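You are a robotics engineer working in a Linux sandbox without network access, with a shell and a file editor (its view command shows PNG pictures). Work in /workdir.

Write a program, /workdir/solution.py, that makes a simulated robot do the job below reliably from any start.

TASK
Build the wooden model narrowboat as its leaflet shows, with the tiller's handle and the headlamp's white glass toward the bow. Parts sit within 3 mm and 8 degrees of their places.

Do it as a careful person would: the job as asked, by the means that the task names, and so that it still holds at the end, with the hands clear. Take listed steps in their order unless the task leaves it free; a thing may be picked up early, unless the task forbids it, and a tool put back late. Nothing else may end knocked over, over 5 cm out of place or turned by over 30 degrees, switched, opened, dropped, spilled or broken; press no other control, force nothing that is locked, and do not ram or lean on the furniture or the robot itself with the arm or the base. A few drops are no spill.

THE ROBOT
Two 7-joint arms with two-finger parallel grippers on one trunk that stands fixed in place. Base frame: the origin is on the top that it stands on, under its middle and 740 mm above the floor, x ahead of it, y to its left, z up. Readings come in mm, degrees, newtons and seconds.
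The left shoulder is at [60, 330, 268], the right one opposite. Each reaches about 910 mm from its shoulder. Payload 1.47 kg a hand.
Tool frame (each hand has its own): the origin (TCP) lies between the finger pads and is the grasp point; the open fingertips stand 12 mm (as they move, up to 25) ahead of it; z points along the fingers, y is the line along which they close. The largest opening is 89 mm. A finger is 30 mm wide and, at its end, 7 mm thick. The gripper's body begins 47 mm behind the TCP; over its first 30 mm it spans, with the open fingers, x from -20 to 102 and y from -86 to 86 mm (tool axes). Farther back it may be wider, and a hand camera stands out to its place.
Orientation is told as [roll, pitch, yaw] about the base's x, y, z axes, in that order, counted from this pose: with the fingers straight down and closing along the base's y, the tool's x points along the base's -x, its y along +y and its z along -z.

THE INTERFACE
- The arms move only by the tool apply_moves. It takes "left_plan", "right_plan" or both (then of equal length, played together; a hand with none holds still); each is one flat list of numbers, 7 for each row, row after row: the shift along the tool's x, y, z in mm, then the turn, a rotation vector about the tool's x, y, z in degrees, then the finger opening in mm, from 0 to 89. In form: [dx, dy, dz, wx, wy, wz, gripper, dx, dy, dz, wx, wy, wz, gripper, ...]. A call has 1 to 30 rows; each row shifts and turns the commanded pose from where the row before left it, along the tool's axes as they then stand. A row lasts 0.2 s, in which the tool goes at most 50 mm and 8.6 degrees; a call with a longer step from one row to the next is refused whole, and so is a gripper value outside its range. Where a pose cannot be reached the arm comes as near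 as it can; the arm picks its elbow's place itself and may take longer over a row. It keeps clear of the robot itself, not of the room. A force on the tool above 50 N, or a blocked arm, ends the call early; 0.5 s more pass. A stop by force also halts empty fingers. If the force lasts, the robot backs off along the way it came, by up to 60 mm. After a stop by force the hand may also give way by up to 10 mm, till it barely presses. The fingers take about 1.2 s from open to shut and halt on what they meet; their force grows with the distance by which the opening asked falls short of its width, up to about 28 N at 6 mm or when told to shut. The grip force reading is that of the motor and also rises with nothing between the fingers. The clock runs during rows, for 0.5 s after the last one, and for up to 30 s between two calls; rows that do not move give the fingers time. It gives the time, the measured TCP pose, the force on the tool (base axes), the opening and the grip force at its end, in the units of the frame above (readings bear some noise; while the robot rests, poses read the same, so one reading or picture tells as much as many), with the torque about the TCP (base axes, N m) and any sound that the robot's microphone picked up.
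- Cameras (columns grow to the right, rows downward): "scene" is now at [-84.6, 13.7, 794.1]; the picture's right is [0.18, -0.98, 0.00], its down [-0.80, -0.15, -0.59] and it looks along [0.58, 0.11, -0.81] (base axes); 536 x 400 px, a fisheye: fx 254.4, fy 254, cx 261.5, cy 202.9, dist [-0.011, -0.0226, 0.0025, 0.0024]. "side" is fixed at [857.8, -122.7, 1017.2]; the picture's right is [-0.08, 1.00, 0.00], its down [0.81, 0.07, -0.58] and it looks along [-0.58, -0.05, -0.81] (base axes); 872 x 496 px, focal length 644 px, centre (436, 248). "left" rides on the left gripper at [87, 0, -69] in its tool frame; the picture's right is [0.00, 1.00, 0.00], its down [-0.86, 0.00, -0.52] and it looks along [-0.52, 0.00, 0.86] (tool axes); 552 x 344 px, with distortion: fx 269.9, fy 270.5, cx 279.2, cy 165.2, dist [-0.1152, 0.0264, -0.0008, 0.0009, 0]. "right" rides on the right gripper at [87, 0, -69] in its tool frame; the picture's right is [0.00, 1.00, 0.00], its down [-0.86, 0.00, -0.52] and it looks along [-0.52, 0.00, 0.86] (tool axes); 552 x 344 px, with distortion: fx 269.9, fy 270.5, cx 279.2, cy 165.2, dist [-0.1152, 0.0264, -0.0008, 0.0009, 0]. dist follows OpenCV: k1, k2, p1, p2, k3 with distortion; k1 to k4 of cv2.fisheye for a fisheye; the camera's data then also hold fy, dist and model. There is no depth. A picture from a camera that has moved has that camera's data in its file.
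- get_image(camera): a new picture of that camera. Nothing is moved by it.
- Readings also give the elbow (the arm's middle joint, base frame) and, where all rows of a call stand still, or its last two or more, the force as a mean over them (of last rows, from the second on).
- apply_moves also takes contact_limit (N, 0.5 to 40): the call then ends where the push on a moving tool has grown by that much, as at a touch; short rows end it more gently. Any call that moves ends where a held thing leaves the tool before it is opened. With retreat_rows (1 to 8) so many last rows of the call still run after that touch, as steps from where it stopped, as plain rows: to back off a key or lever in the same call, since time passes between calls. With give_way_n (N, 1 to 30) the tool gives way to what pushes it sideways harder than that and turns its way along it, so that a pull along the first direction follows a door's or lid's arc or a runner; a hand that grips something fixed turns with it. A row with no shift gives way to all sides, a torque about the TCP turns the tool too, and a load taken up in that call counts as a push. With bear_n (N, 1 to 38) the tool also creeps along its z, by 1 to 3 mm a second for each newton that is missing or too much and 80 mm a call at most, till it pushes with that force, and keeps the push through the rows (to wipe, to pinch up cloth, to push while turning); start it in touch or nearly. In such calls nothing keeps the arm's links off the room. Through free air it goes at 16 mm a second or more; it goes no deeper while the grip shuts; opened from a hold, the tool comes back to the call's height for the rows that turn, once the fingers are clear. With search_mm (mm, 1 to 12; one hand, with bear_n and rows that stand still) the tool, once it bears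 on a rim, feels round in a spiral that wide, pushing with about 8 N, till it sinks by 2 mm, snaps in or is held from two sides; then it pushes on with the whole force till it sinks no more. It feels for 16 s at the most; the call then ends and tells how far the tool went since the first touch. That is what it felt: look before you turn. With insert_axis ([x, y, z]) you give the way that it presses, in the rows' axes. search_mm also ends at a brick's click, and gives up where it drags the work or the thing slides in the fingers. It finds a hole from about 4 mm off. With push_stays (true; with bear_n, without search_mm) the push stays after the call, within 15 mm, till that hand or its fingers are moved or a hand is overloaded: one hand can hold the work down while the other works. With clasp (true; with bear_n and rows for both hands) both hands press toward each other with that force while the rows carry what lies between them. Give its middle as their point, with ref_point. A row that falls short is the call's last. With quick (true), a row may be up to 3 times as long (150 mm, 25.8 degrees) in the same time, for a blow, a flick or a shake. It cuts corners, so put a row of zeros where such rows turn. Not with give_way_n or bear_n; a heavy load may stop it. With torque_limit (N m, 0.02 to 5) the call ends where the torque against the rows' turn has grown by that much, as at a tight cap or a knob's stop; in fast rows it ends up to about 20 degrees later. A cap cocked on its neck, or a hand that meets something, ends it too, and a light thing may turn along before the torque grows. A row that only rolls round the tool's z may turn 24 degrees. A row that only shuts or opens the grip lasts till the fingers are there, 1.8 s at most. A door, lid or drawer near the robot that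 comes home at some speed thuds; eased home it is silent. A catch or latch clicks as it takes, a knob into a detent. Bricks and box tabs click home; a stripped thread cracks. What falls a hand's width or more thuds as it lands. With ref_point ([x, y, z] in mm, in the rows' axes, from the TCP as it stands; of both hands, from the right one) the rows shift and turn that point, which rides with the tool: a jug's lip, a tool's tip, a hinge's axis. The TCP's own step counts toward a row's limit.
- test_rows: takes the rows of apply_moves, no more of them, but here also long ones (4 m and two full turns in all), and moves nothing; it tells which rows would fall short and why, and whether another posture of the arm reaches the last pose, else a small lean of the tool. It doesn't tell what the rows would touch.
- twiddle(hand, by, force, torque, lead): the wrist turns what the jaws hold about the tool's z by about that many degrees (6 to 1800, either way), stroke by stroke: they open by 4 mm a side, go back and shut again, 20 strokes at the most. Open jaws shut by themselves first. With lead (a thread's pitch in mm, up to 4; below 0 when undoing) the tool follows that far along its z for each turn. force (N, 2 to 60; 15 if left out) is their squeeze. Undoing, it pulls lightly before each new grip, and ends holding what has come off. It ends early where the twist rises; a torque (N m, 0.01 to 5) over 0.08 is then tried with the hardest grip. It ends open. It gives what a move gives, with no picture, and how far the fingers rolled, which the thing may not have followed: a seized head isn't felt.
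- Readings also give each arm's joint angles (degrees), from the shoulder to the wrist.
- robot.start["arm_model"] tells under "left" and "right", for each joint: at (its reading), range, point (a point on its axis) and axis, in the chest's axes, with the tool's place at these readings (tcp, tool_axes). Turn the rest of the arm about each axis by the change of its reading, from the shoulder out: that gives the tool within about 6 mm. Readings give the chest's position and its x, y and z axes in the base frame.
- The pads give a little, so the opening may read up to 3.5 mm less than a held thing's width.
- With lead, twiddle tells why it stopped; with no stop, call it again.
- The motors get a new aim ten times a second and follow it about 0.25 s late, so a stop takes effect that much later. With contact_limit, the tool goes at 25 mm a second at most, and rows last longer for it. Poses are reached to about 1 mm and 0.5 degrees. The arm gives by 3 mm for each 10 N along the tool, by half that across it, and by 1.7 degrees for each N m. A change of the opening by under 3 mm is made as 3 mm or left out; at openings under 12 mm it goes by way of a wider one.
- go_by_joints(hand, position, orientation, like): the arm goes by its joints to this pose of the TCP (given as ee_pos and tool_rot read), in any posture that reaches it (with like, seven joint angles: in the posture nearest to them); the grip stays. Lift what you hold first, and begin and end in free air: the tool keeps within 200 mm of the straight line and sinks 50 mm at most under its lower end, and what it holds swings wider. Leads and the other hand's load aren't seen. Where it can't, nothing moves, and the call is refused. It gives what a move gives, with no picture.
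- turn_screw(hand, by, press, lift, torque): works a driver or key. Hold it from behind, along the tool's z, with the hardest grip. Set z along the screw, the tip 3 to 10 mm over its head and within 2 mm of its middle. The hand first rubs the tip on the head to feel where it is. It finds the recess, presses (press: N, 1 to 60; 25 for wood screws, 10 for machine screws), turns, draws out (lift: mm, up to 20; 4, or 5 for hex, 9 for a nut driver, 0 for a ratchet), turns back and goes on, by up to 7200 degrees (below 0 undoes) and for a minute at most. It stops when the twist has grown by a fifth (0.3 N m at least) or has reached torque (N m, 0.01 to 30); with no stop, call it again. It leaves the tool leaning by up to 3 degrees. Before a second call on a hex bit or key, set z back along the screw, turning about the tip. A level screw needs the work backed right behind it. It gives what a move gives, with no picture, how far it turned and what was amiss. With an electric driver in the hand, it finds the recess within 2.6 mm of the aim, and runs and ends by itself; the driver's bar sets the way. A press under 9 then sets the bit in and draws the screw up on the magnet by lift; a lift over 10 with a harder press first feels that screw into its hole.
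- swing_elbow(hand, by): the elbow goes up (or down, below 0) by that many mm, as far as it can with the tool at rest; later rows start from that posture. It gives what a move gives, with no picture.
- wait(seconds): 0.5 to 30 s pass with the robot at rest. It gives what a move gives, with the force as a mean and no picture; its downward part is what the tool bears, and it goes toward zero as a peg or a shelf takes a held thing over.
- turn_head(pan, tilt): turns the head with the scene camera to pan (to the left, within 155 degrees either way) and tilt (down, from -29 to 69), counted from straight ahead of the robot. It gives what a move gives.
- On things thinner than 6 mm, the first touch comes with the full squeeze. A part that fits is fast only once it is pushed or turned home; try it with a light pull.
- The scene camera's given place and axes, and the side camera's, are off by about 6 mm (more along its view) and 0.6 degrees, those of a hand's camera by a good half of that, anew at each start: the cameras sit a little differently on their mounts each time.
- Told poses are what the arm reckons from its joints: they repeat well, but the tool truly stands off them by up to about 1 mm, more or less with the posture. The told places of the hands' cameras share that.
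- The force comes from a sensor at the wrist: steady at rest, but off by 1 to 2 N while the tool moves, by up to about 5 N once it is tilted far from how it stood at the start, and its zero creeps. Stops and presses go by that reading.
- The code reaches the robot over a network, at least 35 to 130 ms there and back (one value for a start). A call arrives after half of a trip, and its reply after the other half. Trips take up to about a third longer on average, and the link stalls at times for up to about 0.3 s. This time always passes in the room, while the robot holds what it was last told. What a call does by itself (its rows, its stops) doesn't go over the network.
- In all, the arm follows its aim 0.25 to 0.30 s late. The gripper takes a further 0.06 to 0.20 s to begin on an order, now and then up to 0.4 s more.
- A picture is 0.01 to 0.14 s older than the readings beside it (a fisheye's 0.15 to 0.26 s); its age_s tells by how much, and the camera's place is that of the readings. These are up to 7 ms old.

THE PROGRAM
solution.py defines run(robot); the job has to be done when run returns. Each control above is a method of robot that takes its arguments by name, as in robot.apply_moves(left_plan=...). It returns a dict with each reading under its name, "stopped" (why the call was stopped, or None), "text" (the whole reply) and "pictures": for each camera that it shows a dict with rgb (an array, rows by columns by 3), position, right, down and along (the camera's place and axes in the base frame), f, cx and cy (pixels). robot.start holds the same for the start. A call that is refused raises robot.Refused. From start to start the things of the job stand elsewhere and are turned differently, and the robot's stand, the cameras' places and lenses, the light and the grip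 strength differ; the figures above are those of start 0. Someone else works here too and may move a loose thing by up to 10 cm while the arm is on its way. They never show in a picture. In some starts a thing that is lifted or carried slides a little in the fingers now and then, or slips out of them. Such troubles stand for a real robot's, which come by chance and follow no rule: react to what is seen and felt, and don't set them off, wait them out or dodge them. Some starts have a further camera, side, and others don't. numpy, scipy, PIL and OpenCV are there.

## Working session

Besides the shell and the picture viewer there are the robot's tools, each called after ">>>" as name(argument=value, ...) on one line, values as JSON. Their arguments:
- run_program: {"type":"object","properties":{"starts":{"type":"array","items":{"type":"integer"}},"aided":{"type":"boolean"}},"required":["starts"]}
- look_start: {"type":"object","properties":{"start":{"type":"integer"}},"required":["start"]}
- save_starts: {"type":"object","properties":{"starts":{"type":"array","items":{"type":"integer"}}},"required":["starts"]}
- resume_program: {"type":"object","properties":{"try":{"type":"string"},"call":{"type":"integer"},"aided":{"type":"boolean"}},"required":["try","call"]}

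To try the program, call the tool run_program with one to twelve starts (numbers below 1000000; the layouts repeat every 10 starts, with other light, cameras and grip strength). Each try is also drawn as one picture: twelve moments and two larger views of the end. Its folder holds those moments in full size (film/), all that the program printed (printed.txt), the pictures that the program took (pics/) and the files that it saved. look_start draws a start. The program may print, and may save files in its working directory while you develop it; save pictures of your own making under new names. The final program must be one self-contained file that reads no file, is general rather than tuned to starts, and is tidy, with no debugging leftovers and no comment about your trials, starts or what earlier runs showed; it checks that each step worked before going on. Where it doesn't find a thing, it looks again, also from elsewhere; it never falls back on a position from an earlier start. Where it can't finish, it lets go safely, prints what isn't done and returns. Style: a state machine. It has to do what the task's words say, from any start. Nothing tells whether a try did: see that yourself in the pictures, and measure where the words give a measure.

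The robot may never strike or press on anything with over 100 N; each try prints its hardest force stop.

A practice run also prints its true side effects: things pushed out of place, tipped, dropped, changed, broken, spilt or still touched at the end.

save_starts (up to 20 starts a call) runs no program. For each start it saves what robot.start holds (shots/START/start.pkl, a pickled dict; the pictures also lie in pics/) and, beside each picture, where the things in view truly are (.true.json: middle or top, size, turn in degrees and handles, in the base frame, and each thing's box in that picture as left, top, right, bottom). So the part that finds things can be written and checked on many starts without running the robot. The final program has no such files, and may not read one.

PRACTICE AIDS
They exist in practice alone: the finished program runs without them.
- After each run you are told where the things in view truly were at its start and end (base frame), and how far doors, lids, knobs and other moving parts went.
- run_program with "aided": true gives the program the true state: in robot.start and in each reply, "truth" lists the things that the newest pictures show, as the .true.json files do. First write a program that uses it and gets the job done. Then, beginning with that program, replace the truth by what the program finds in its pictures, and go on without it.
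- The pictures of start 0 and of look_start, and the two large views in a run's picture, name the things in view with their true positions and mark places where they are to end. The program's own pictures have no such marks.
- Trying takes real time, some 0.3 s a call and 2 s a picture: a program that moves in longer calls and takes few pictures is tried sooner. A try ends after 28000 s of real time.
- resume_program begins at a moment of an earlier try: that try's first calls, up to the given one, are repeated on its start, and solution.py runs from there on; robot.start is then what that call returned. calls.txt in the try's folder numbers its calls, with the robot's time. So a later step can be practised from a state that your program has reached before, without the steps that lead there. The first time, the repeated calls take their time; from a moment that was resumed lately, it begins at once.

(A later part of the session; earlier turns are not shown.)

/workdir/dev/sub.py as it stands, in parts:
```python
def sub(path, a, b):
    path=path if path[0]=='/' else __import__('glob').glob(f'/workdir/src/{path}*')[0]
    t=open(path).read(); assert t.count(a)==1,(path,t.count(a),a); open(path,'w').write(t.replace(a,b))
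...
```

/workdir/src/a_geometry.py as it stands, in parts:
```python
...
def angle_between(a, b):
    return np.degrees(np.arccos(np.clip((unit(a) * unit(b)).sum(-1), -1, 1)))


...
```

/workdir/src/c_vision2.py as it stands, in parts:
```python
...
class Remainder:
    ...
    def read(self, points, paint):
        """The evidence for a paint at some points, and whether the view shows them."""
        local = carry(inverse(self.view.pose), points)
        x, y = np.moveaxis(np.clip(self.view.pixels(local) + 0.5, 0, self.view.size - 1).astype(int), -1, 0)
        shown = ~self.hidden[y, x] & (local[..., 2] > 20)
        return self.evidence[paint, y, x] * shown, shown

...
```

```bash
cd /workdir; cat src/h_job.py
```

```text
# ---------------------------------------------------------------- the job

ATTEMPTS = 10  # times that a part is gone for
INSERTIONS = 3  # tries for each time that it is taken
SEARCHES = 5  # of the whole table, for a part that is needed and missing
EARLY_SURVEYS = 4  # by one arm or the other, before work begins with a later part still missing
MISHAPS = 50  # setbacks in all
REVIEWS = 3


class State(enum.Enum):
    (START, SURVEY, TAKE_STOCK, CHOOSE, SEARCH, PLAN, APPROACH, GRASP, CARRY, ALIGN, INSERT, SET_DOWN, RELEASE, CHECK,
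     RECOVER, REVIEW, FINISH, DONE) = range(18)


def same_spin(kind, pose, like):
    """The pose, with a round part's turn about its own axis taken from another pose."""
    if kind.folds != ROUND:
        return pose
    return frame(pose[:3, 3], (swing(like[:3, 2], pose[:3, 2]) @ like)[:3, :3])


def squared(held, pinch):
    """A part's pose in the tool frame once the pads have shut on it."""
    middle, axis = np.add(pinch.least, pinch.most) / 2, held[:3, :3] @ pinch.axis
    return nudge(held, np.r_[-Y * carry(held, middle), rotvec_of(swing(axis, Y * np.sign(axis[1])))], middle)


def fit_held(kind, view, held, pulls):
    """A held part's pose in the tool frame, and whether it has slid from `held`.

    One picture tells only how far it has moved across the line of sight. The rest follows from the `pulls`:
    the directions, in the tool frame, in which its weight has drawn it.
    """
    shape, centre = kind.shape, carry(held, kind.shape.centre)
    across = unit(np.cross(Y, centre - CAMERA_PLACE))
    belief = (stiffness((1.5, 1, 1.5), (0.5, 0.8, 0.5), view.tool[:3, :3])
              + depth_belief(view, carry(view.tool, centre), 0.08))

    def fitted(slide):
        pose = refine(shape, view.tool @ frame(slide) @ held, [view], belief, (), (3, 2, 1.5, 1.5)).pose
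        return merit_of(shape, pose, [view], ()) - 0.01 * np.linalg.norm(slide), inverse(view.tool) @ pose

    pulls = [pull * [1, 0, 1] for pull in pulls if abs(pull @ across) > 0.25]
    slides = [0 * Z] + [pull * length for pull in pulls for length in (3, 6, 9, 12)]
    merit, pose = max(map(fitted, slides), key=lambda pair: pair[0])
    seen = (carry(pose, shape.centre) - centre) @ across
    pull = max(pulls, key=lambda pull: pull @ across * seen, default=0 * Z)
    slid = abs(seen) > 1.1 and pull @ across * seen > 0
    pose = fitted(pull * seen / (pull @ across) if slid else 0 * Z)[1]
    LOG("held", merit, carry(pose, shape.centre) - centre, rotvec_of(pose @ inverse(held)), "slid" * int(slid))
    SHOW("held", view, [(shape, view.tool @ pose)])
    return same_spin(kind, pose, held), slid


class Job:
    """The state machine. Each state is a method that returns the next state."""

    def __init__(self, robot):
        self.robot, self.bench = robot, Bench(robot)
        self.step = self.thing = self.course = None
        self.taken = self.held = None  # the held part's pose in the tool frame: since it last slid, and as last seen
        self.leads = []  # places at which to look for what is lost
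        self.boat_lost = False
        self.views, self.barred = [], []
        self.attempts = collections.Counter()
        self.surveys = self.searches = self.insertions = self.returns = self.mishaps = self.reviews = 0

    @property
    def kind(self):
        return STEPS[self.step][0]

    @property
    def arm(self):
        return self.bench.active

    def run(self, state=State.START):
        while state is not State.DONE:
            state = self.advance(state)

    def advance(self, state):
        try:
            return getattr(self, state.name.lower())()
        except (Trouble, self.robot.Refused) as trouble:
            print(f"Setback in {state.name}: {trouble}")
            LOG("TROUBLE", trouble)
            self.mishaps += 1
            if self.mishaps > MISHAPS:
                return State.FINISH
            return State.SURVEY if state in (State.START, State.SURVEY) else State.RECOVER

    def move(self, goal, pace=25.0, **options):
        stopped = self.arm.slide(goal, pace, **options)
        if stopped:
            raise Trouble(f"a move of the {self.arm.hand} hand ended early: {stopped}")

    # -- finding

    def start(self):
        for arm in self.bench.arms:
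            x, y, z = arm.pose[:3, 3]
            arm.slide(frame((min(x, 360), y, max(z, 330)), arm.pose[:3, :3]))
        return State.SURVEY

    def survey(self):
        """The arms look the table over in turn, till each has measured its camera against the hull."""
        bench, arm = self.bench, self.bench.arms[self.surveys % 2]
        if len(bench.calibrated) == 2:
            return State.TAKE_STOCK
        if self.surveys >= 8:
            return State.FINISH
        self.surveys += 1
        self.views = self.views[-8:] + bench.survey(arm, (self.surveys - 1) // 2)
        bench.find_fixtures([HULL], self.views)
        if HULL in bench.fixtures and arm not in bench.calibrated:
            bench.calibrate(arm)
            LOG("calibrated", arm.hand, bench.cameras[arm].offset, bench.hull.pose)
        return State.SURVEY

    def take_stock(self):
        self.bench.take_stock(self.views)
        LOG("stock", len(self.bench.things()), "missing", self.bench.missing())
        return State.CHOOSE

    def open_steps(self):
        """The steps that are left and whose seat is there."""
        seated = self.bench.seated
        return [step for step, (_, _, level) in enumerate(STEPS)
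                if step not in seated and self.attempts[step] < ATTEMPTS
                and all(earlier in seated for earlier in range(step) if STEPS[earlier][2] < level)]

    def choose(self):
        if not self.open_steps():
            return State.REVIEW
        self.step = self.open_steps()[0]
        things = [thing for thing in self.bench.loose if thing.kind is self.kind]
        if self.boat_lost or self.bench.missing():
            needed = self.boat_lost or not things
            if self.leads or (self.searches < SEARCHES if needed else self.surveys < EARLY_SURVEYS):
                return State.SEARCH
        if self.boat_lost:
            return State.FINISH
        if not things:
            self.attempts[self.step], self.searches = ATTEMPTS, 0
            return State.CHOOSE
        self.searches = 0
        self.thing = self.thing if self.thing in things else things[0]
        if self.accept():
            return State.CHOOSE
        self.attempts[self.step] += 1
        return State.PLAN

    def search(self):
        """Looks for what is lost: first where it was last known, then all over."""
        bench = self.bench
        if self.leads:
            views = list(bench.circle(self.leads.pop() * [1, 1, 0], 300, 2))
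        else:
            views = [view for arm in (self.arm, self.arm.mate) for view in bench.survey(arm, self.surveys // 2)]
            self.searches, self.surveys = self.searches + 1, self.surveys + 2
            if self.searches == 3:
                bench.loose = []
        self.boat_lost = self.boat_lost and not bench.find_boat(views)
        bench.take_stock(views)
        LOG("stock", [thing for thing in bench.loose if thing.kind is self.kind], "missing", bench.missing())
        return State.CHOOSE

    def drop_record(self):
        self.bench.loose = [thing for thing in self.bench.loose if thing is not self.thing]

    def forget(self):
        """Takes the part as lost, near where it was last known."""
        self.drop_record()
        self.leads = self.leads[:self.boat_lost] + [self.thing.centre]

    def note(self, pose):
        """Takes the part as lying loose in that pose."""
        self.drop_record()
        self.thing = Thing(self.kind, pose)
        self.bench.loose.append(self.thing)

    def accept(self):
        """Takes the step as done if its part is in its seat."""
        if not self.bench.in_seat(self.step, self.thing.pose):
            return False
        self.drop_record()
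        self.bench.seated.add(self.step)
        self.bench.place_boat(self.bench.hull.pose)
        self.thing, self.barred = None, []
        return True

    # -- taking

    def plan(self):
        self.course = Planner(self.bench, self.thing, self.bench.seat(self.step), self.barred).plan()
        if self.course is None:
            self.barred = []
            raise Trouble(f"there is no way to take the {self.kind.name}")
        LOG("plan", self.thing, self.course.arm.hand, self.course.cost, "seat" if self.course.inserted else "detour", self.course.hold.pinch.width, angle_between(self.course.tool(self.course.take)[:3, 2], -Z), angle_between(self.course.tool(self.course.leave)[:3, 2], -Z))
        return State.APPROACH

    def approach(self):
        take, arm = self.course.take, self.course.arm
        self.bench.use(arm)
        arm.set_grip(take.opening)
        if arm.travel(frame(take.way * STAND_OFF) @ self.course.tool(take), take.posture, self.bench.obstacles()):
            return State.GRASP
        self.barred.append((arm, self.course.tool(take)))
        return State.CHOOSE

    def sight(self, pose):
        """Takes a picture and returns the loose part's pose near the given one, or None if it is not there."""
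        kind, screens, first = self.kind, solids_of(self.bench.things(self.thing)), not self.views
        self.views.append(self.bench.snap(self.arm))
        belief = stiffness((4, 4, 0.6), (1.5, 1.5, 6) if kind.small else (0.4, 0.4, 3))
        reaches, fits = (12, 7, 4.5, 3, 2, 1.5, 1.5)[kind.small if first else 3:], []
        for spin, handicap in [(np.eye(4), 0)] + [(spin, 0.08) for spin in kind.lookalikes if first]:
            fit = refine(kind.shape, self.course.take.pose @ spin, self.views, belief, screens, reaches,
                         start=pose @ spin)
            fits.append((merit_of(kind.shape, fit.pose, self.views[-1:], screens) - handicap, fit.pose))
        merit, fitted = max(fits, key=lambda pair: pair[0])
        LOG("sight", *[pair[0] for pair in fits], carry(fitted, kind.shape.centre), difference(kind, fitted, pose))
        SHOW("sight", self.views[-1], [(kind.shape, fitted)], screens)
        return same_spin(kind, fitted, pose) if merit > (0.45 if first else 0.15) else None

    def grasp(self):
        arm, take, hold, kind = self.arm, self.course.take, self.course.hold, self.kind
        self.views = []
        pose = self.sight(take.pose)
        if pose is None:
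            self.forget()
            return State.CHOOSE
        apart, askew = difference(kind, pose, take.pose)
        if apart > 6 or askew > 12:
            self.note(pose)
            return State.CHOOSE
        tool = frame(carry(pose, hold.tool[:3, 3]), (rested(kind, pose) @ hold.tool)[:3, :3])
        self.move(frame(take.way * 35) @ tool, 5, contact_limit=8)
        if arm.slide(tool, 5, contact_limit=5):
            LOG("touched", gap_between(arm.pose, tool))
            if gap_between(arm.pose, tool)[0] > 3.5:
                self.barred.append((arm, tool))
                raise Trouble(f"the fingers met something at the {kind.name}")
            arm.slide(frame(take.way) @ arm.pose)
        last = self.sight(pose)
        if last is None or difference(kind, last, pose)[0] > 3.5:
            self.barred.append((arm, tool))
            raise Trouble(f"the {kind.name} is not seen between the fingers")
        arm.set_grip(0)
        LOG("shut", arm.opening, hold.pinch.width, arm.reading("contact_force"))
        if not (arm.opening > 4 if hold.pinch.rough else -3.5 < arm.opening - hold.pinch.width < 2.5):
            self.barred.append((arm, tool))
            raise Trouble(f"the fingers did not shut squarely on the {kind.name}")
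        held = inverse(self.views[-1].tool) @ last
        self.taken = self.held = held if hold.pinch.rough else squared(held, hold.pinch)
        self.drop_record()
        self.insertions = self.returns = 0
        arm.load = carry(self.held, kind.shape.edge[::4])
        self.move(raised(arm.aim, LIFT), 10)
        return State.CARRY

    # -- placing

    @property
    def destination(self):
        """Where the held part goes; after a setback, that is where it came from."""
        return self.course.take if self.returns else self.course.leave

    def carry(self):
        tool = self.course.tool(self.destination)
        if not self.arm.travel(raised(tool, LIFT), self.destination.posture, self.bench.obstacles()):
            self.barred.append((self.arm, tool))
            raise Trouble(f"there is no way to carry the {self.kind.name}")
        return State.ALIGN if self.course.inserted and not self.returns else State.SET_DOWN

    def watch(self):
        """Takes a picture and fits how the part sits in the fingers."""
        view = self.bench.snap(self.arm)
        if self.arm.opening < 4:
            raise Trouble(f"the {self.kind.name} is no longer in the fingers")
        pulls = -self.course.tool(self.course.take)[2, :3], -view.tool[2, :3]
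        self.held, slid = fit_held(self.kind, view, self.taken, pulls[angle_between(*pulls) < 20:])
        self.taken = self.held if slid else self.taken
        view.fingers += moved(self.kind.shape.solids, view.tool @ self.held)
        self.views.append(view)

    def track_boat(self):
        if not self.bench.track_boat(self.views, STEPS[self.step][2]):
            self.boat_lost, self.leads = True, [self.bench.hull.centre]
            raise Trouble("the boat is not where it was")

    def seat(self):
        """The held part's seat, turned as the part is."""
        part = self.arm.pose @ self.held
        seat = min(self.bench.seat(self.step) @ QUARTERS, key=lambda seat: gap_between(seat, part)[1])
        return same_spin(self.kind, seat, part)

    def home(self, height=0.0):
        """The tool's pose with the held part so high over its seat; till it is low, it shuns its neighbour."""
        shun = self.bench.hull.pose[:3, 0] * AWAY_FROM_NEIGHBOUR.get(self.kind, 0) * (3.0 if height >= HOVER else 0.2)
        return frame(shun + Z * height) @ self.seat() @ inverse(self.held)

    def offset(self):
        """Where the held part is from its seat, in the seat's axes."""
        return (inverse(self.bench.seat(self.step)) @ self.arm.pose @ self.held)[:3, 3]

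    def align(self):
        self.views, above = [], self.arm.aim
        for side in () if self.kind.small else (-1, 1):
            asides = (raised(above, 5) @ frame(Y * side * distance) for distance in (65, 45))
            aside = next((pose for pose in asides if self.arm.can_slide(pose, self.bench.obstacles())), None)
            if aside is not None:
                self.move(aside)
                self.watch()
        if not self.views:
            self.watch()
        self.track_boat()
        self.move(self.home(LIFT))
        self.move(self.home(HOVER), 5, contact_limit=8)
        self.watch()
        self.track_boat()
        return State.INSERT

    def looks_home(self):
        """Whether the held part, which sinks no further, is seen in line with its seat: it may have slid unseen."""
        self.views, centre = [], self.kind.shape.centre
        self.watch()
        self.track_boat()
        part = self.arm.pose @ self.held
        sight = unit(carry(part, centre) - self.views[0].pose[:3, 3])
        sunk = frame(-sight * self.offset()[2] / min(sight[2], -0.3)) @ part
        apart, askew = gap_between(sunk, self.seat(), centre)
        LOG("looks home", self.offset(), apart, askew)
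        if apart > 1.8 or askew > 5:
            return False
        self.held = inverse(self.arm.pose) @ sunk
        return True

    def insert(self):
        arm = self.arm
        self.insertions += 1
        self.move(self.home(11), 2)
        arm.settle(self.home(11))
        free = arm.force
        LOG("after settle", self.offset(), gap_between(self.home(), arm.pose)[1])
        arm.slide(self.home(-4), 1.5, contact_limit=9)
        LOG("descended", self.offset(), arm.force - free)
        for searched in (False, True):
            if 0.5 < self.offset()[2] < 7.3:
                arm.slide(raised(arm.aim, -self.offset()[2] - 6), 1.5, contact_limit=14)
                LOG("pushed", self.offset(), arm.force - free)
            if self.offset()[2] > 3 and not searched:
                down = (arm.pose[:3, :3].T @ -Z).tolist()
                arm.play([[0, 0, 0, 0, 0, 0, arm.grip]] * 3, bear_n=10, search_mm=2.5 + self.insertions,
                         insert_axis=down)
                LOG("searched", self.offset(), arm.force - free)
                arm.relax(free)
            else:
                break
        arm.relax(free)
        if self.offset()[2] < 2.2 or (self.offset()[2] < 5.5 and self.looks_home()):
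            return State.RELEASE
        self.move(raised(arm.pose, HOVER), 4)
        self.move(self.home(LIFT), 8)
        if self.insertions >= INSERTIONS:
            raise Trouble(f"the {self.kind.name} does not go in")
        return State.ALIGN

    def set_down(self):
        self.views = []
        self.watch()
        centre, target, part = self.kind.shape.centre, self.destination.pose, self.arm.pose @ self.held
        part = nudge(part, np.r_[0, 0, 0, rotvec_of(swing(part[:3, :3] @ target[2, :3], Z))], centre)
        tool = frame(carry(target, centre) - carry(part, centre)) @ part @ inverse(self.held)
        if not self.arm.slide(raised(tool, HOVER), 5, contact_limit=6):
            self.arm.slide(raised(tool, -5), 2, contact_limit=3.5)
        return State.RELEASE

    def let_go(self):
        self.arm.set_grip(self.arm.opening + 2 * SLACK)
        self.note(self.arm.pose @ self.held)
        self.held, self.arm.load = None, ()

    def release(self):
        self.let_go()
        self.move(frame(self.destination.way * STAND_OFF) @ self.arm.aim, 8)
        return State.CHECK

    def check(self):
        """Looks at the part that was let go; at one that should be in its seat and seems not to be, from all round."""
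        bench, due = self.bench, self.bench.in_seat(self.step, self.thing.pose, 3)
        pose = bench.examine(self.thing, [bench.snap(self.arm)], STEPS[self.step][2] if due else None)
        if due and (pose is None or not bench.in_seat(self.step, pose)):
            pose = bench.examine(self.thing, list(bench.circle(self.thing.centre, 200, 3)), STEPS[self.step][2])
        if pose is None:
            self.forget()
        else:
            self.note(pose)
            LOG("check", carry(inverse(bench.seat(self.step)), pose[:3, 3]), difference(self.kind, pose, bench.seat(self.step)))
        return State.CHOOSE

    # -- setbacks and the end

    def recover(self):
        """Gets the hand free and empty after a setback: a held part goes back to where it was taken."""
        arm = self.arm
        if self.held is not None:
            arm.rest(1.5)
            if arm.opening > 4 and self.returns < 2:
                self.returns += 1
                self.arm.slide(raised(arm.pose, max(0, self.clear_height() - arm.pose[2, 3])), 8)
                return State.CARRY
        self.free_hand()
        if self.thing:
            self.forget()
        return State.CHOOSE

    def clear_height(self):
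        """How high the tool is when lifted over the nearer end of the plan."""
        tools = [self.course.tool(stop) for stop in (self.course.take, self.course.leave)]
        return min(tools, key=lambda tool: gap_between(tool, self.arm.pose)[0])[2, 3] + LIFT

    def free_hand(self):
        """Lowers what the hand holds onto whatever is under it, opens, and draws back from anything near."""
        arm = self.arm
        if self.held is not None:
            if arm.opening > 4:
                arm.slide(raised(arm.pose, -carry(arm.pose, arm.load)[:, 2].min() - 3), 5, contact_limit=4)
            self.let_go()
        elif arm.grip == 0:
            arm.set_grip(max(self.course.take.opening, arm.opening + 2 * SLACK))
        if (arm.margins(arm.joints, self.bench.obstacles(), arm.outline)[0, 1:] < (15, 50)).any():
            arm.slide(frame(unit(Z - 2 * arm.pose[:3, 2]) * STAND_OFF) @ arm.pose, 10)

    def review(self):
        """A last look along the boat: a fitting that is no longer in its seat is sought and put back."""
        bench = self.bench
        self.reviews += 1
        if self.reviews > REVIEWS or not bench.seated:
            return State.FINISH
        for step, thing in bench.astray():
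            print(f"The {thing.kind.name} is not in its seat.")
            bench.seated.remove(step)
            self.leads = [thing.centre]
        bench.place_boat(bench.hull.pose)
        return State.CHOOSE if self.open_steps() else State.FINISH

    def finish(self):
        for tidy in self.free_hand, lambda: self.bench.park(self.arm):
            with contextlib.suppress(Trouble, self.robot.Refused):
                tidy()
        undone = [kind.name for step, (kind, _, _) in enumerate(STEPS) if step not in self.bench.seated]
        print("Not done: " + ", ".join(undone) if undone else "The narrowboat is built.")
        return State.DONE


def run(robot):
    Job(robot).run()
```

```bash
cd /workdir; cat dev/hook.py build.py dev/s1.py dev/pp.sh dev/p1.py dev/env3.py dev/lg2.sh dev/sub.py
```

```text
import pickle,time,traceback,os,types
_T0=time.time(); _N=[0,0]; _J=[None]
def _f(x):
    if isinstance(x,np.ndarray) and x.shape==(4,4): return f"<{' '.join(f'{v:.2f}' for v in x[:3,3])} | {' '.join(f'{v:.2f}' for v in rotvec_of(x))}>"
    if isinstance(x,np.ndarray): return '['+' '.join(f'{v:.2f}' for v in x.ravel())+']'
    if isinstance(x,(float,np.floating)): return f'{x:.2f}'
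    if isinstance(x,(list,tuple)): return '('+' '.join(map(_f,x))+')'
    if isinstance(x,Thing): return f'{x.kind.name}@{_f(x.centre.round(1))}t{angle_between(x.pose[:3,2],Z):.0f}m{x.merit:.2f}'
    if isinstance(x,Kind): return x.name
    return str(x)
def LOG(*a):
    with open('log.txt','a') as f: print(f'{time.time()-_T0:5.0f} c{_N[0]}',*map(_f,a),file=f)
def SHOW(tag,v,items,screens=()):
    s=3; im=cv2.resize(np.clip(v.colours,0,255).astype('u1')[:,:,::-1],None,fx=s,fy=s,interpolation=cv2.INTER_CUBIC)
    for k,(sh,T) in enumerate(items):
        scr=list(screens)+[q for s2,T2 in items[:k] for q in moved(s2.solids,T2)]
        for u in outline(v,sh,T,scr,2)[1]: cv2.circle(im,tuple((((u+.5)*s-.5)*8).astype(int)),7,((0,255,0),(255,0,255),(255,255,0))[k%3],-1,cv2.LINE_AA,3)
    _N[1]+=1; cv2.imwrite(f'o{_N[1]:03d}_{tag}.jpg',im[::-1,::-1]); LOG('  shown',f'o{_N[1]:03d}')
def _truth(T,j):
    for t in T:
        if j.kind.name in t['name'] and j.held is not None:
            P=j.arm.pose@j.held; d=np.array(t['centre'])-carry(P,j.kind.shape.centre)
            if np.linalg.norm(d)<60: LOG('  true-held',d,'tool',d@j.arm.pose[:3,:3],'tilt',t['tilt'],angle_between(P[:3,2],Z),'yaw',t['yaw'],yaw_of(P))
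class _Spy:
    def __init__(s,r): s.r=r; s.start=r.start; s.Refused=r.Refused
    def __getattr__(s,n):
        f=getattr(s.r,n)
        def g(**k):
            _N[0]+=1
            try: r=f(**k)
            except s.Refused as e: LOG('  REFUSED',n,str(e)[:300],k.get('hand'),np.array(k.get('like',0)),*[a.joints for a in _J[0].bench.arms]); raise
            if n=='get_image' and r.get('truth') and _J[0] and _J[0].step is not None: _truth(r['truth'],_J[0])
            if r.get('stopped'): LOG('  stopped',n,r['stopped'])
            if 'search_mm' in k or 'bear_n' in k or 'heard' in r['text'] or 'sound' in r['text'].lower(): LOG('  text',' / '.join(l for l in r['text'].splitlines() if not l.startswith(('left_','right_','chest','head','time')))[:600])
            return r
        return g
_KINDS={k.name:k for k in PARTS+FIXTURES}
class _P(pickle.Pickler):
    def persistent_id(s,o):
        if isinstance(o,_Spy): return ('robot',)
        if isinstance(o,Kind): return ('kind',o.name)
        if isinstance(o,State): return ('state',o.name)
        if isinstance(o,type) and o.__module__==Kind.__module__: return ('class',o.__name__)
def _load(path,robot):
    class U(pickle.Unpickler):
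        def persistent_load(s,p): return robot if p[0]=='robot' else _KINDS[p[1]] if p[0]=='kind' else State[p[1]] if p[0]=='state' else globals()[p[1]]
    return U(open(path,'rb')).load()
RESUME=None
def _mark(job,state):
    LOG('==',state.name, job.kind.name if job.step is not None else '', 't=%.0f'%job.bench.active.readings['time'])
    if state.name in ('CHOOSE','ALIGN','INSERT'):
        v=job.views; job.views=[]; r=job.bench.active.readings; r.pop('pictures',None)
        _P(open(f'ck{_N[0]}.pkl','wb')).dump((job,state,_N[0])); job.views=v
_step0=Job.advance
def _step(self,state):
    _J[0]=self; _mark(self,state)
    if STOP(self,state): return State.DONE
    try: return _step0(self,state)
    except Exception: LOG(traceback.format_exc()); print(traceback.format_exc()[-700:]); return State.DONE
Job.advance=_step
def STOP(job,state): return False
def run(robot):
    robot=_Spy(robot)
    if RESUME:
        job,state,_N[0]=_load(RESUME,robot); job.run(state)
    else: Job(robot).run()
"""build.py final | dev [extra files]: LOG(/SHOW( lines are dev-only."""
import sys,glob,re
text=''.join(open(f).read() for f in sorted(glob.glob('/workdir/src/*.py')))
if sys.argv[1]=='final':
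    text=''.join(l for l in text.splitlines(True) if not re.match(r'\s*(LOG|SHOW)\(',l))
else:
    text+=open('/workdir/dev/hook.py').read()+''.join(open(f).read() if f[0]!='@' else 'RESUME=%r\n'%glob.glob('/workdir/runs/%s*/ck%s.pkl'%tuple(f[1:].split(':')))[0] for f in sys.argv[2:])
compile(text,'solution.py','exec'); open('/workdir/solution.py','w').write(text); print(len(text.splitlines()),'lines')
def STOP(job,state): return time.time()-_T0>2400
#!/bin/bash
# pp.sh SEED : offline planning on all layouts, two processes
cd /workdir; python dev/p1.py $1 0 1 2 3 4 > /tmp/a.txt 2>&1 &
python dev/p1.py $1 5 6 7 8 9 > /tmp/b.txt 2>&1; wait; cat /tmp/a.txt /tmp/b.txt
"""offline planning: p1.py SEED LAYOUTS... (env JIG=mm moves parts at random, ONLY=kind)"""
exec(open('/workdir/dev/env2.py').read())
def LOG(*a):
    if os.environ.get('V'): print('   LOG',*a)
SHOW=LOG
class Refused(Exception): pass
def attach(B):
    B.robot.Refused=Refused; B.legs=0
    def put(arm,j):
        T=arm.chain.forward(j)[0][0]; r=arm.readings; h=arm.hand
        r[h+'_joint angles']=np.array(j); r[h+'_ee_pos']=T[:3,3]; r[h+'_tool_rot']=Rotation.from_matrix(T[:3,:3]@FINGERS_DOWN).as_euler('xyz',degrees=True); arm.aim=T
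    def leg(arm,goal,posture): B.legs+=1; B.top=max(B.top,goal[2,3]); put(arm,posture)
    for a in B.arms:
        a._leg=lambda g,p,a=a: leg(a,g,p); a.put=lambda j,a=a: put(a,j)
        a.put(a.chain.solve(a.park_pose,PARK_JOINTS)[0][0])
def slide(arm,goal):
    for k in (1,2,3): arm.put(arm.chain.solve(between(arm.pose,goal,k/3),arm.joints,rounds=8)[0][0])
def do(B,th,step):
    kind=th.kind; t0=time.time(); p=Planner(B,th,B.seat(step),[]).plan(); tp=time.time()-t0
    if not p: return None,f"{kind.name[:4]} NONE{th.centre[:2].round().astype(int)}^{angle_between(th.pose[:3,2],Z):.0f} {tp:.0f}s"
    a=p.arm; txt=f"{kind.name[:4]}{'^%.0f'%angle_between(th.pose[:3,2],Z) if os.environ.get('DROP') else ''} {a.hand[0]}{p.cost:.0f} {angle_between((p.take.pose@p.hold.tool)[:3,2],-Z):.0f}/{angle_between((p.leave.pose@p.hold.tool)[:3,2],-Z):.0f}"+('' if p.inserted else f' DET{"R"*p.hold.pinch.rough}{p.leave.pose[:2,3].round().astype(int)}')
    B.top=0
    try: B.use(a)
    except Trouble: txt+=' NOPARK'; a.mate.put(PARK_JOINTS); B.active=a
    a.readings[a.hand+'_opening']=p.take.opening; tool=p.take.pose@p.hold.tool
    if not a.travel(frame(p.take.way*STAND_OFF)@tool,p.take.posture,B.obstacles()): txt+=' NOAPPROACH'; a.put(p.take.posture)
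    slide(a,tool); B.loose.remove(th); a.readings[a.hand+'_opening']=p.hold.pinch.width; a.load=carry(inverse(p.hold.tool),kind.shape.edge[::4]); slide(a,raised(tool,LIFT))
    B.legs=0; B.top=0; tool=p.leave.pose@p.hold.tool
    if not a.travel(raised(tool,LIFT),p.leave.posture,B.obstacles()): txt+=' NOCARRY'; a.put(p.leave.posture)
    if B.legs>5 or B.top>260: txt+=f' L{B.legs}z{B.top:.0f}'
    slide(a,tool); a.load=np.zeros((0,3)); a.readings[a.hand+'_opening']=p.leave.opening; slide(a,frame(p.leave.way*STAND_OFF)@tool)
    if time.time()-t0>4: txt+=f' {tp:.0f}+{time.time()-t0-tp:.0f}s'
    if difference(kind,p.leave.pose,B.seat(step))[1]>5 and p.inserted: txt+=' ASKEW'
    elif p.inserted: B.seated.add(step); B.place_boat(B.hull.pose); return True,txt
    th=Thing(kind,p.leave.pose); B.loose.append(th); return th,txt
def jiggle(B,th,rng,d):
    B.loose.remove(th)
    for _ in range(100):
        P=th.kind.grounded(nudge(th.pose,np.r_[rng.uniform(-d,d,2)*.7,0,0,0,rng.uniform(0,360)],th.kind.shape.centre))
        if th.kind is BOW_BOARD: P=th.kind.grounded(P@turn(Y*90))
        if os.environ.get('DROP'): r=th.kind.stands[rng.integers(len(th.kind.stands))]; P=th.kind.grounded(flat(*P[:2,3],rng.uniform(0,360))@r)
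        u=Thing(th.kind,P)
        if clearance(B.obstacles()+TRUNK,carry(P,th.kind.shape.edge),table=-np.inf).min()>8 and u.centre[0]>-20: break
    else: u=th
    B.loose.append(u); return u
if __name__=='__main__':
  for st in map(int,sys.argv[2:]):
    rng=np.random.default_rng(int(sys.argv[1])*100+st); B=world(10+st,rng); attach(B); out=[]
    for step,(kind,x,z) in enumerate(STEPS):
        th=next(t for t in B.loose if t.kind is kind)
        if os.environ.get('JIG'): th=jiggle(B,th,rng,float(os.environ['JIG']))
        for k in range(4):
            if kind.name[:3] not in os.environ.get('ONLY',kind.name): r=None; break
            r,txt=do(B,th,step); out.append(txt)
            if r in (None,True): break
            th=r
        if r is not True: B.loose.remove(th); B.seated.add(step); B.place_boat(B.hull.pose)
    print(st,'|'.join(out),flush=True)
exec(open('/workdir/dev/env.py').read())
import json,types,re
from PIL import Image
class Rb:
    Refused=Exception
def ck(run,n=None):
    d=glob.glob(f'/workdir/runs/{run}*')[0]
    if n is None: n=min(int(re.findall(r'ck(\d+)',f)[0]) for f in glob.glob(d+'/ck*.pkl'))
    K={k.name:k for k in PARTS+FIXTURES}
    class U(pickle.Unpickler):
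        def persistent_load(s,p): return Rb() if p[0]=='robot' else K[p[1]] if p[0]=='kind' else State[p[1]] if p[0]=='state' else globals()[p[1]]
    return U(open(f'{d}/ck{n}.pkl','rb')).load()[0]
def LOG(*a): pass
SHOW=LOG
def picnames(run):
    return sorted((f[:-4] for f in glob.glob(f'/workdir/runs/{run}*/pics/*.png') if re.search(r'_(left|right).png',f) and '/000_' not in f and os.path.exists(f[:-4]+'.json')),key=lambda n:int(os.path.basename(n).split("_")[0]))
def load(name,job,opening=89):
    p=json.load(open(name+'.json')); p['rgb']=np.array(Image.open(name+'.png').convert('RGB'))
    arm=job.bench.arms[name.endswith('right')]
    return View(p,job.bench.cameras[arm],opening)
def truth(layout):
    T=[]
    for f in glob.glob(f'/workdir/shots/{layout}/pics/*.true.json')+glob.glob(f'/workdir/shots/{10+layout}/pics/*.true.json'):
        for t in json.load(open(f))['things']:
            t.pop('box',None)
            if t not in T: T.append(t)
    return T
def before(run,c,n):
    d=glob.glob(f'/workdir/runs/{run}*')[0]; c-=sum(1 for l in open(d+'/log.txt') if 'REFUSED' in l and int(l.split()[1][1:])<=c)
    k=sum(1 for l in open(d+'/calls.txt') if 'get_image' in l and int(l.split()[0])<=c)
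    return picnames(run)[max(k-n,0):k]
def ckat(run,c):
    d=glob.glob(f'/workdir/runs/{run}*')[0]; ns=sorted(int(re.findall(r'ck(\d+)',f)[0]) for f in glob.glob(d+'/ck*.pkl'))
    return ck(run,max([n for n in ns if n<=c] or ns[:1]))
def show(V,things,pad=45,scale=4):
    ims=[]
    for v in V:
        im=draw(v,[(t.kind.shape,t.pose) for t in things],scale,False)[::-1,::-1]; c=v.pixels(carry(inverse(v.pose),things[0].centre)); a=np.clip(c-pad,0,v.size-2*pad).astype(int)*scale
        ims.append(im[a[1]:a[1]+2*pad*scale,a[0]:a[0]+2*pad*scale][::-1,::-1])
    return np.hstack(ims)
#!/bin/bash
# short log: plans, troubles, searches, inserts
grep -E "plan |TROUBLE|stock|inspect|searched|pushed|descended|no route|REFUSED|touched|examine .* 3 |slid|== (FINISH|REVIEW)|Traceback|Error" /workdir/runs/$1*/log.txt | grep -v -E "${2:-NOTHING}" | sed 's/^ *//; s/; the commanded pose.*//; s/\(\.[0-9]\)[0-9]\b/\1/g' | cut -c1-${W:-135}
def sub(path, a, b):
    path=path if path[0]=='/' else __import__('glob').glob(f'/workdir/src/{path}*')[0]
    t=open(path).read(); assert t.count(a)==1,(path,t.count(a),a); open(path,'w').write(t.replace(a,b))
def between(path, a, b, new):
    path=path if path[0]=='/' else __import__('glob').glob(f'/workdir/src/{path}*')[0]
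    t=open(path).read(); i=t.index(a); j=t.index(b,i); open(path,'w').write(t[:i]+new+t[j:])
```

```bash
cd /workdir; python build.py dev dev/s1.py; (DROP=1 JIG=100 timeout 3000 python dev/p1.py 1 0 1 2 3 4 5 > /tmp/drop1.txt 2>&1 &)
```

```text
2532 lines
```

>>> run_program(starts=[67,68,69], aided=true)

```text
start 67: the program ran to its end; ended at 468 s after 231 calls; force stops 0; side effects: model back cabin is still touched; picture: runs/022_start67/film.png
truly, at the start (base frame, mm): model hull middle [224.0, 27.0, 26.0], turned -93.0 degrees; red cabin middle [462.0, 328.0, 21.0], turned -78.0 degrees; blue cabin middle [465.0, 478.0, 17.0], turned -59.0 degrees; green cabin middle [207.0, 373.0, 21.0], turned 109.0 degrees; cabin roof middle [367.0, 62.0, 21.0], turned -92.0 degrees; model chimney middle [403.0, -146.0, 7.0], turned -126.0 degrees; model water can middle [296.0, -140.0, 10.0], turned 101.0 degrees; mushroom vent middle [494.0, -330.0, 12.0], turned 108.0 degrees; mushroom vent middle [87.0, -160.0, 12.0], turned -63.0 degrees; model life ring middle [396.0, -466.0, 5.0], turned -127.0 degrees; model tiller middle [390.0, -258.0, 6.0], turned 129.0 degrees; bow board middle [229.0, -441.0, 32.0], turned -86.0 degrees; model headlamp middle [475.0, -215.0, 18.0], turned 39.0 degrees; model boat leaflet middle [534.0, 34.0, 133.0], turned -92.0 degrees; roof rest middle [367.0, 62.0, 6.0], turned -92.0 degrees; black relay middle [620.0, -270.0, 26.0], turned 0.0 degrees
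truly, at the end (base frame, mm): model hull middle [224.0, 27.0, 26.0], turned -93.0 degrees; red cabin middle [165.0, 135.0, 109.0], turned 86.0 degrees; blue cabin middle [465.0, 478.0, 17.0], turned -59.0 degrees; green cabin middle [207.0, 373.0, 21.0], turned 109.0 degrees; cabin roof middle [367.0, 62.0, 21.0], turned -92.0 degrees; model chimney middle [403.0, -146.0, 7.0], turned -126.0 degrees; model water can middle [296.0, -140.0, 10.0], turned 101.0 degrees; mushroom vent middle [494.0, -330.0, 12.0], turned 108.0 degrees; mushroom vent middle [87.0, -160.0, 12.0], turned -63.0 degrees; model life ring middle [396.0, -466.0, 5.0], turned -127.0 degrees; model tiller middle [390.0, -258.0, 6.0], turned 129.0 degrees; bow board middle [229.0, -441.0, 32.0], turned -86.0 degrees; model headlamp middle [475.0, -215.0, 18.0], turned 39.0 degrees; roof rest middle [367.0, 62.0, 6.0], turned -92.0 degrees; model boat leaflet middle [534.0, 34.0, 133.0], turned -92.0 degrees
Traceback (most recent call last):
  File "solution.py", line 2523, in _step
    try: return _step0(self,state)
                ~~~~~~^^^^^^^^^^^^
  File "solution.py", line 2089, in advance
    return getattr(self, state.name.lower())()
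           ~~~~~~~~~~~~~~~~~~~~~~~~~~~~~~~~~^^
  File "solution.py", line 2320, in align
    self.watch()
    ~~~~~~~~~~^^
  File "solution.py", line 2288, in watch
    self.held, slid = fit_held(self.kind, view, self.taken, pulls[angle_between(*pulls) < 20:])
                                                            ~~~~~^^^^^^^^^^^^^^^^^^^^^^^^^^^^^
TypeError: slice indices must be integers or None or have an __index__ method

start 68: the program ran to its end; ended at 463 s after 236 calls; force stops 0; side effects: model back cabin is still touched; picture: runs/022_start68/film.png
truly, at the start (base frame, mm): model hull middle [269.0, 189.0, 26.0], turned -89.0 degrees; red cabin middle [63.0, 129.0, 21.0], turned -58.0 degrees; blue cabin middle [343.0, 479.0, 17.0], turned 27.0 degrees; green cabin middle [136.0, 507.0, 21.0], turned 78.0 degrees; cabin roof middle [372.0, 137.0, 21.0], turned -89.0 degrees; model chimney middle [546.0, -305.0, 7.0], turned -52.0 degrees; model water can middle [488.0, -176.0, 10.0], turned 137.0 degrees; mushroom vent middle [406.0, -153.0, 12.0], turned 50.0 degrees; mushroom vent middle [161.0, -283.0, 12.0], turned 82.0 degrees; model life ring middle [184.0, -230.0, 5.0], turned -154.0 degrees; model tiller middle [227.0, -44.0, 6.0], turned -113.0 degrees; bow board middle [257.0, -287.0, 32.0], turned -92.0 degrees; model boat leaflet middle [541.0, 151.0, 133.0], turned -91.0 degrees; peg board middle [294.0, -210.0, 8.0], turned -92.0 degrees; roof rest middle [372.0, 137.0, 6.0], turned -89.0 degrees; black relay middle [620.0, -170.0, 26.0], turned 0.0 degrees
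truly, at the end (base frame, mm): model hull middle [269.0, 189.0, 26.0], turned -89.0 degrees; red cabin middle [333.0, 293.0, 113.0], turned -89.0 degrees; blue cabin middle [343.0, 479.0, 17.0], turned 27.0 degrees; green cabin middle [136.0, 507.0, 21.0], turned 78.0 degrees; cabin roof middle [372.0, 137.0, 21.0], turned -89.0 degrees; model chimney middle [546.0, -305.0, 7.0], turned -52.0 degrees; model water can middle [488.0, -176.0, 10.0], turned 137.0 degrees; mushroom vent middle [406.0, -153.0, 12.0], turned 50.0 degrees; mushroom vent middle [161.0, -283.0, 12.0], turned 82.0 degrees; model life ring middle [184.0, -230.0, 5.0], turned -154.0 degrees; model tiller middle [227.0, -44.0, 6.0], turned -113.0 degrees; bow board middle [257.0, -287.0, 32.0], turned -92.0 degrees; roof rest middle [372.0, 137.0, 6.0], turned -89.0 degrees; model boat leaflet middle [541.0, 151.0, 133.0], turned -91.0 degrees; scrap tray middle [710.0, 480.0, 15.0], turned 180.0 degrees
Traceback (most recent call last):
  File "solution.py", line 2523, in _step
    try: return _step0(self,state)
                ~~~~~~^^^^^^^^^^^^
  File "solution.py", line 2089, in advance
    return getattr(self, state.name.lower())()
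           ~~~~~~~~~~~~~~~~~~~~~~~~~~~~~~~~~^^
  File "solution.py", line 2320, in align
    self.watch()
    ~~~~~~~~~~^^
  File "solution.py", line 2288, in watch
    self.held, slid = fit_held(self.kind, view, self.taken, pulls[angle_between(*pulls) < 20:])
                                                            ~~~~~^^^^^^^^^^^^^^^^^^^^^^^^^^^^^
TypeError: slice indices must be integers or None or have an __index__ method

start 69: the program ran to its end; ended at 558 s after 282 calls; force stops 0; side effects: model back cabin is still touched; picture: runs/022_start69/film.png
truly, at the start (base frame, mm): model hull middle [205.0, -20.0, 26.0], turned -90.0 degrees; red cabin middle [246.0, 258.0, 21.0], turned -45.0 degrees; blue cabin middle [76.0, 204.0, 17.0], turned 38.0 degrees; green cabin middle [382.0, 304.0, 21.0], turned -46.0 degrees; cabin roof middle [330.0, -19.0, 21.0], turned -92.0 degrees; model chimney middle [106.0, -80.0, 7.0], turned 135.0 degrees; model water can middle [351.0, -330.0, 10.0], turned -108.0 degrees; mushroom vent middle [384.0, -478.0, 12.0], turned -173.0 degrees; mushroom vent middle [322.0, -267.0, 12.0], turned -142.0 degrees; model life ring middle [289.0, -181.0, 5.0], turned 108.0 degrees; model tiller middle [105.0, -217.0, 6.0], turned 85.0 degrees; bow board middle [179.0, -446.0, 32.0], turned -87.0 degrees; model headlamp middle [376.0, -380.0, 18.0], turned 88.0 degrees; model boat leaflet middle [483.0, -7.0, 133.0], turned -88.0 degrees; roof rest middle [330.0, -19.0, 6.0], turned -92.0 degrees; black relay middle [570.0, -320.0, 26.0], turned 0.0 degrees
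truly, at the end (base frame, mm): model hull middle [205.0, -20.0, 26.0], turned -90.0 degrees; red cabin middle [140.0, 85.0, 112.0], turned -90.0 degrees; blue cabin middle [76.0, 204.0, 17.0], turned 38.0 degrees; green cabin middle [382.0, 304.0, 21.0], turned -46.0 degrees; cabin roof middle [330.0, -19.0, 21.0], turned -92.0 degrees; model chimney middle [106.0, -80.0, 7.0], turned 135.0 degrees; model water can middle [351.0, -330.0, 10.0], turned -108.0 degrees; mushroom vent middle [384.0, -478.0, 12.0], turned -173.0 degrees; mushroom vent middle [372.0, -294.0, 12.0], turned -95.0 degrees; model life ring middle [289.0, -181.0, 5.0], turned 108.0 degrees; model tiller middle [105.0, -217.0, 6.0], turned 85.0 degrees; bow board middle [179.0, -446.0, 32.0], turned -87.0 degrees; model headlamp middle [376.0, -380.0, 18.0], turned 88.0 degrees; roof rest middle [330.0, -19.0, 6.0], turned -92.0 degrees; model boat leaflet middle [483.0, -7.0, 133.0], turned -88.0 degrees
Traceback (most recent call last):
  File "solution.py", line 2523, in _step
    try: return _step0(self,state)
                ~~~~~~^^^^^^^^^^^^
  File "solution.py", line 2089, in advance
    return getattr(self, state.name.lower())()
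           ~~~~~~~~~~~~~~~~~~~~~~~~~~~~~~~~~^^
  File "solution.py", line 2320, in align
    self.watch()
    ~~~~~~~~~~^^
  File "solution.py", line 2288, in watch
    self.held, slid = fit_held(self.kind, view, self.taken, pulls[angle_between(*pulls) < 20:])
                                                            ~~~~~^^^^^^^^^^^^^^^^^^^^^^^^^^^^^
TypeError: slice indices must be integers or None or have an __index__ method
```

```bash
cd /workdir; python - <<'E'
exec(open('/workdir/dev/sub.py').read())
sub('h_job','pulls[angle_between(*pulls) < 20:]','pulls if angle_between(*pulls) > 20 else pulls[1:]')
E
for s in 67 68 69; do dev/lg2.sh 022_start$s; done; cat /tmp/drop1.txt
```

```text
122 c99 inspect [292.6 -141.6 12.0] water can 3 water can@[295.4 -140.5 11.0]t92m0.7
159 c123 inspect [85.0 -161.9 12.0] vent 3 vent@[88.3 -159.6 12.2]t2m0.9
177 c136 inspect [396.3 -267.1 12.0] tiller 3 tiller@[390.2 -257.3 7.0]t90m0.7
209 c149 inspect [480.6 -219.0 12.0] headlamp 3 headlamp@[476.3 -213.6 19.2]t0m0.8
247 c169 inspect [495.4 -332.4 12.0] vent 3 vent@[493.8 -330.6 12.0]t2m0.9
271 c180 inspect [227.1 -436.6 27.9] bow board 3 bow board@[228.6 -440.6 32.2]t1m0.8
304 c190 inspect [394.2 -464.2 12.0] life ring 3 life ring@[395.1 -466.1 5.4]t0m0.8
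326 c206 inspect [404.8 -149.2 12.0] chimney 3 chimney@[402.1 -146.0 8.1]t89m0.7
326 c206 stock 15 missing ()
328 c206 plan red cabin@[461.1 328.9 22.1]t1m0.8 left 28.8 seat 56 15.0 15.0
348 c231 Traceback (most recent call last):
self.held, slid = fit_held(self.kind, view, self.taken, pulls[angle_between(*pulls) < 20:])
TypeError: slice indices must be integers or None or have an __index__ method
134 c105 inspect [371.1 137.5 20.6] roof 3 roof@[372.6 137.4 20.6]t0m0.7
154 c118 inspect [483.9 -172.7 12.0] water can 3 water can@[488.5 -175.9 10.7]t91m0.6
176 c131 inspect [403.0 -149.8 12.0] headlamp 3 vent@[406.4 -152.7 11.9]t2m0.8
200 c141 inspect [257.3 -281.5 27.6] bow board 3 bow board@[257.8 -286.8 31.3]t1m0.8
223 c152 inspect [186.8 -226.4 12.0] life ring 3 life ring@[184.7 -229.7 4.7]t1m0.6
265 c171 inspect [159.6 -284.2 12.0] headlamp 3 vent@[159.7 -281.6 10.9]t3m0.8
317 c183 inspect [83.6 -240.7 12.0] headlamp 3 headlamp@[86.0 -231.9 17.9]t1m0.6
336 c196 inspect [227.0 -29.7 12.0] tiller 3 tiller@[226.5 -43.7 6.6]t90m0.5
363 c217 inspect [545.7 -300.3 12.0] chimney 3 chimney@[546.5 -304.5 8.0]t88m0.6
363 c217 stock 15 missing ()
364 c217 plan red cabin@[62.8 129.7 20.7]t1m0.8 right 14.4 seat 56 0.0 0.1
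379 c236 Traceback (most recent call last):
self.held, slid = fit_held(self.kind, view, self.taken, pulls[angle_between(*pulls) < 20:])
TypeError: slice indices must be integers or None or have an __index__ method
129 c99 inspect [351.1 -329.0 12.0] water can 3 water can@[349.9 -329.8 11.1]t92m0.7
150 c108 inspect [377.9 -370.4 12.0] headlamp 3 headlamp@[376.0 -378.9 19.0]t1m0.7
169 c121 inspect [287.4 -180.4 12.0] life ring 3 life ring@[288.5 -180.8 5.2]t1m0.7
204 c132 inspect [176.4 -442.2 28.8] bow board 3 bow board@[178.4 -446.3 31.8]t1m0.8
236 c142 inspect [382.2 -474.6 12.0] vent 3 vent@[382.9 -477.9 12.1]t2m0.8
287 c162 inspect [107.3 -232.1 12.0] tiller 3 tiller@[104.3 -216.9 6.2]t91m0.6
316 c176 inspect [97.3 -92.7 12.0] vent 3 chimney@[106.0 -80.4 7.4]t89m0.7
342 c198 inspect [542.7 -272.9 12.0] vent 3 None
344 c198 inspect [564.4 -285.5 12.0] vent 0 None
345 c198 inspect [616.0 -282.4 12.0] vent 0 None
346 c198 inspect [625.3 -403.5 12.0] vent 0 None
347 c198 stock 14 missing (vent)
398 c254 inspect [370.9 -295.7 12.0] vent 3 vent@[370.9 -294.5 12.0]t179m0.8
398 c254 stock (red cabin@[244.6 257.2 21.7]t0m0.8) missing ()
399 c254 plan red cabin@[244.6 257.2 21.7]t0m0.8 right 22.2 seat 56 0.0 0.0
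425 c282 Traceback (most recent call last):
self.held, slid = fit_held(self.kind, view, self.taken, pulls[angle_between(*pulls) < 20:])
TypeError: slice indices must be integers or None or have an __index__ method
0 red ^90 l73 15/75 L3z293|blue^0 l20 0/0|gree^90 l188 30/60 DET[312 215] 8+0s|gree^90 l57 75/15|roof^0 l20 0/0|chim^0 r22 0/0 L4z289 5+1s|wate^150 r142 0/58 DET[320 187] L5z295 6+1s|wate^92 r70 15/77|life^50 r113 30/80|vent^180 rinf 0/0 DET[315 195] 4+0s|vent^180 rinf 0/0 DET[315 195] 5+0s|vent^180 rinf 0/0 DET[315 195] 5+0s|vent^180 rinf 0/0 DET[315 195] 6+0s|vent^60 r172 45/45 DETR[318 197] L5z284 10+2s|vent^60 r53 0/60|till^90 r149 0/0 DET[311 215] L4z274 13+1s|till^90 r107 75/15 8+0s ASKEW|till^0 r10 0/0|bow ^90 r147 0/90 DET[ 221 -117] 4+1s|bow ^0 l39 0/0|head NONE[ 120 -257]^80 9s
1 red ^90 l57 60/30 L4z285|blue^90 l108 30/60 DET[ 450 -165] L6z320 16+2s|blue^0 r22 0/0 L4z271|gree^0 l52 30/30|roof^0 l26 0/0|chim^90 l61 0/90 L5z280 4+1s|wate^0 r37 0/0 6+3s|life^90 r137 0/0 DET[ 454 -165] 10+1s|life^90 r83 15/75 4+1s|vent^0 r42 0/0 4+0s|vent^180 linf 60/60 DET[ 435 -180] 39+5s|vent^180 linf 0/0 DET[ 435 -180] 8+0s|vent^180 linf 0/0 DET[ 435 -180] 8+0s|vent^180 linf 0/0 DET[ 435 -180] 17+0s|till^90 r135 60/30 L4z268 11+5s ASKEW|till^0 r20 0/0 5+1s|bow ^90 r174 0/90 DET[205 -65] L4z268 15+1s|bow ^0 l63 15/15|head^80 l176 15/15 DETR[ 428 -274] 15+0s|head^80 l82 60/20
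2 red ^90 l59 60/30|blue^90 l81 0/0 DET[343 256] 7+0s|blue^90 l58 30/60|gree^164 r131 22/75 DET[327 245] 12+2s|gree^90 l61 75/15 3+2s|roof^0 l25 0/0|chim^0 l13 0/0 7+1s|wate^92 l103 0/0 DET[341 247] 6+0s|wate^92 l75 15/77 4+1s|life^0 r62 0/0 9+2s|vent^0 r52 15/15 11+0s|vent^90 l200 45/45 DETR[349 256] L6z220 17+3s|vent^90 l87 0/90|till^90 r122 0/0 DET[349 232] L4z423 10+3s|till^90 l80 60/30|bow ^90 r140 0/90 DET[ 263 -137] 4+1s|bow ^0 l39 0/0|head^0 r38 15/15
```

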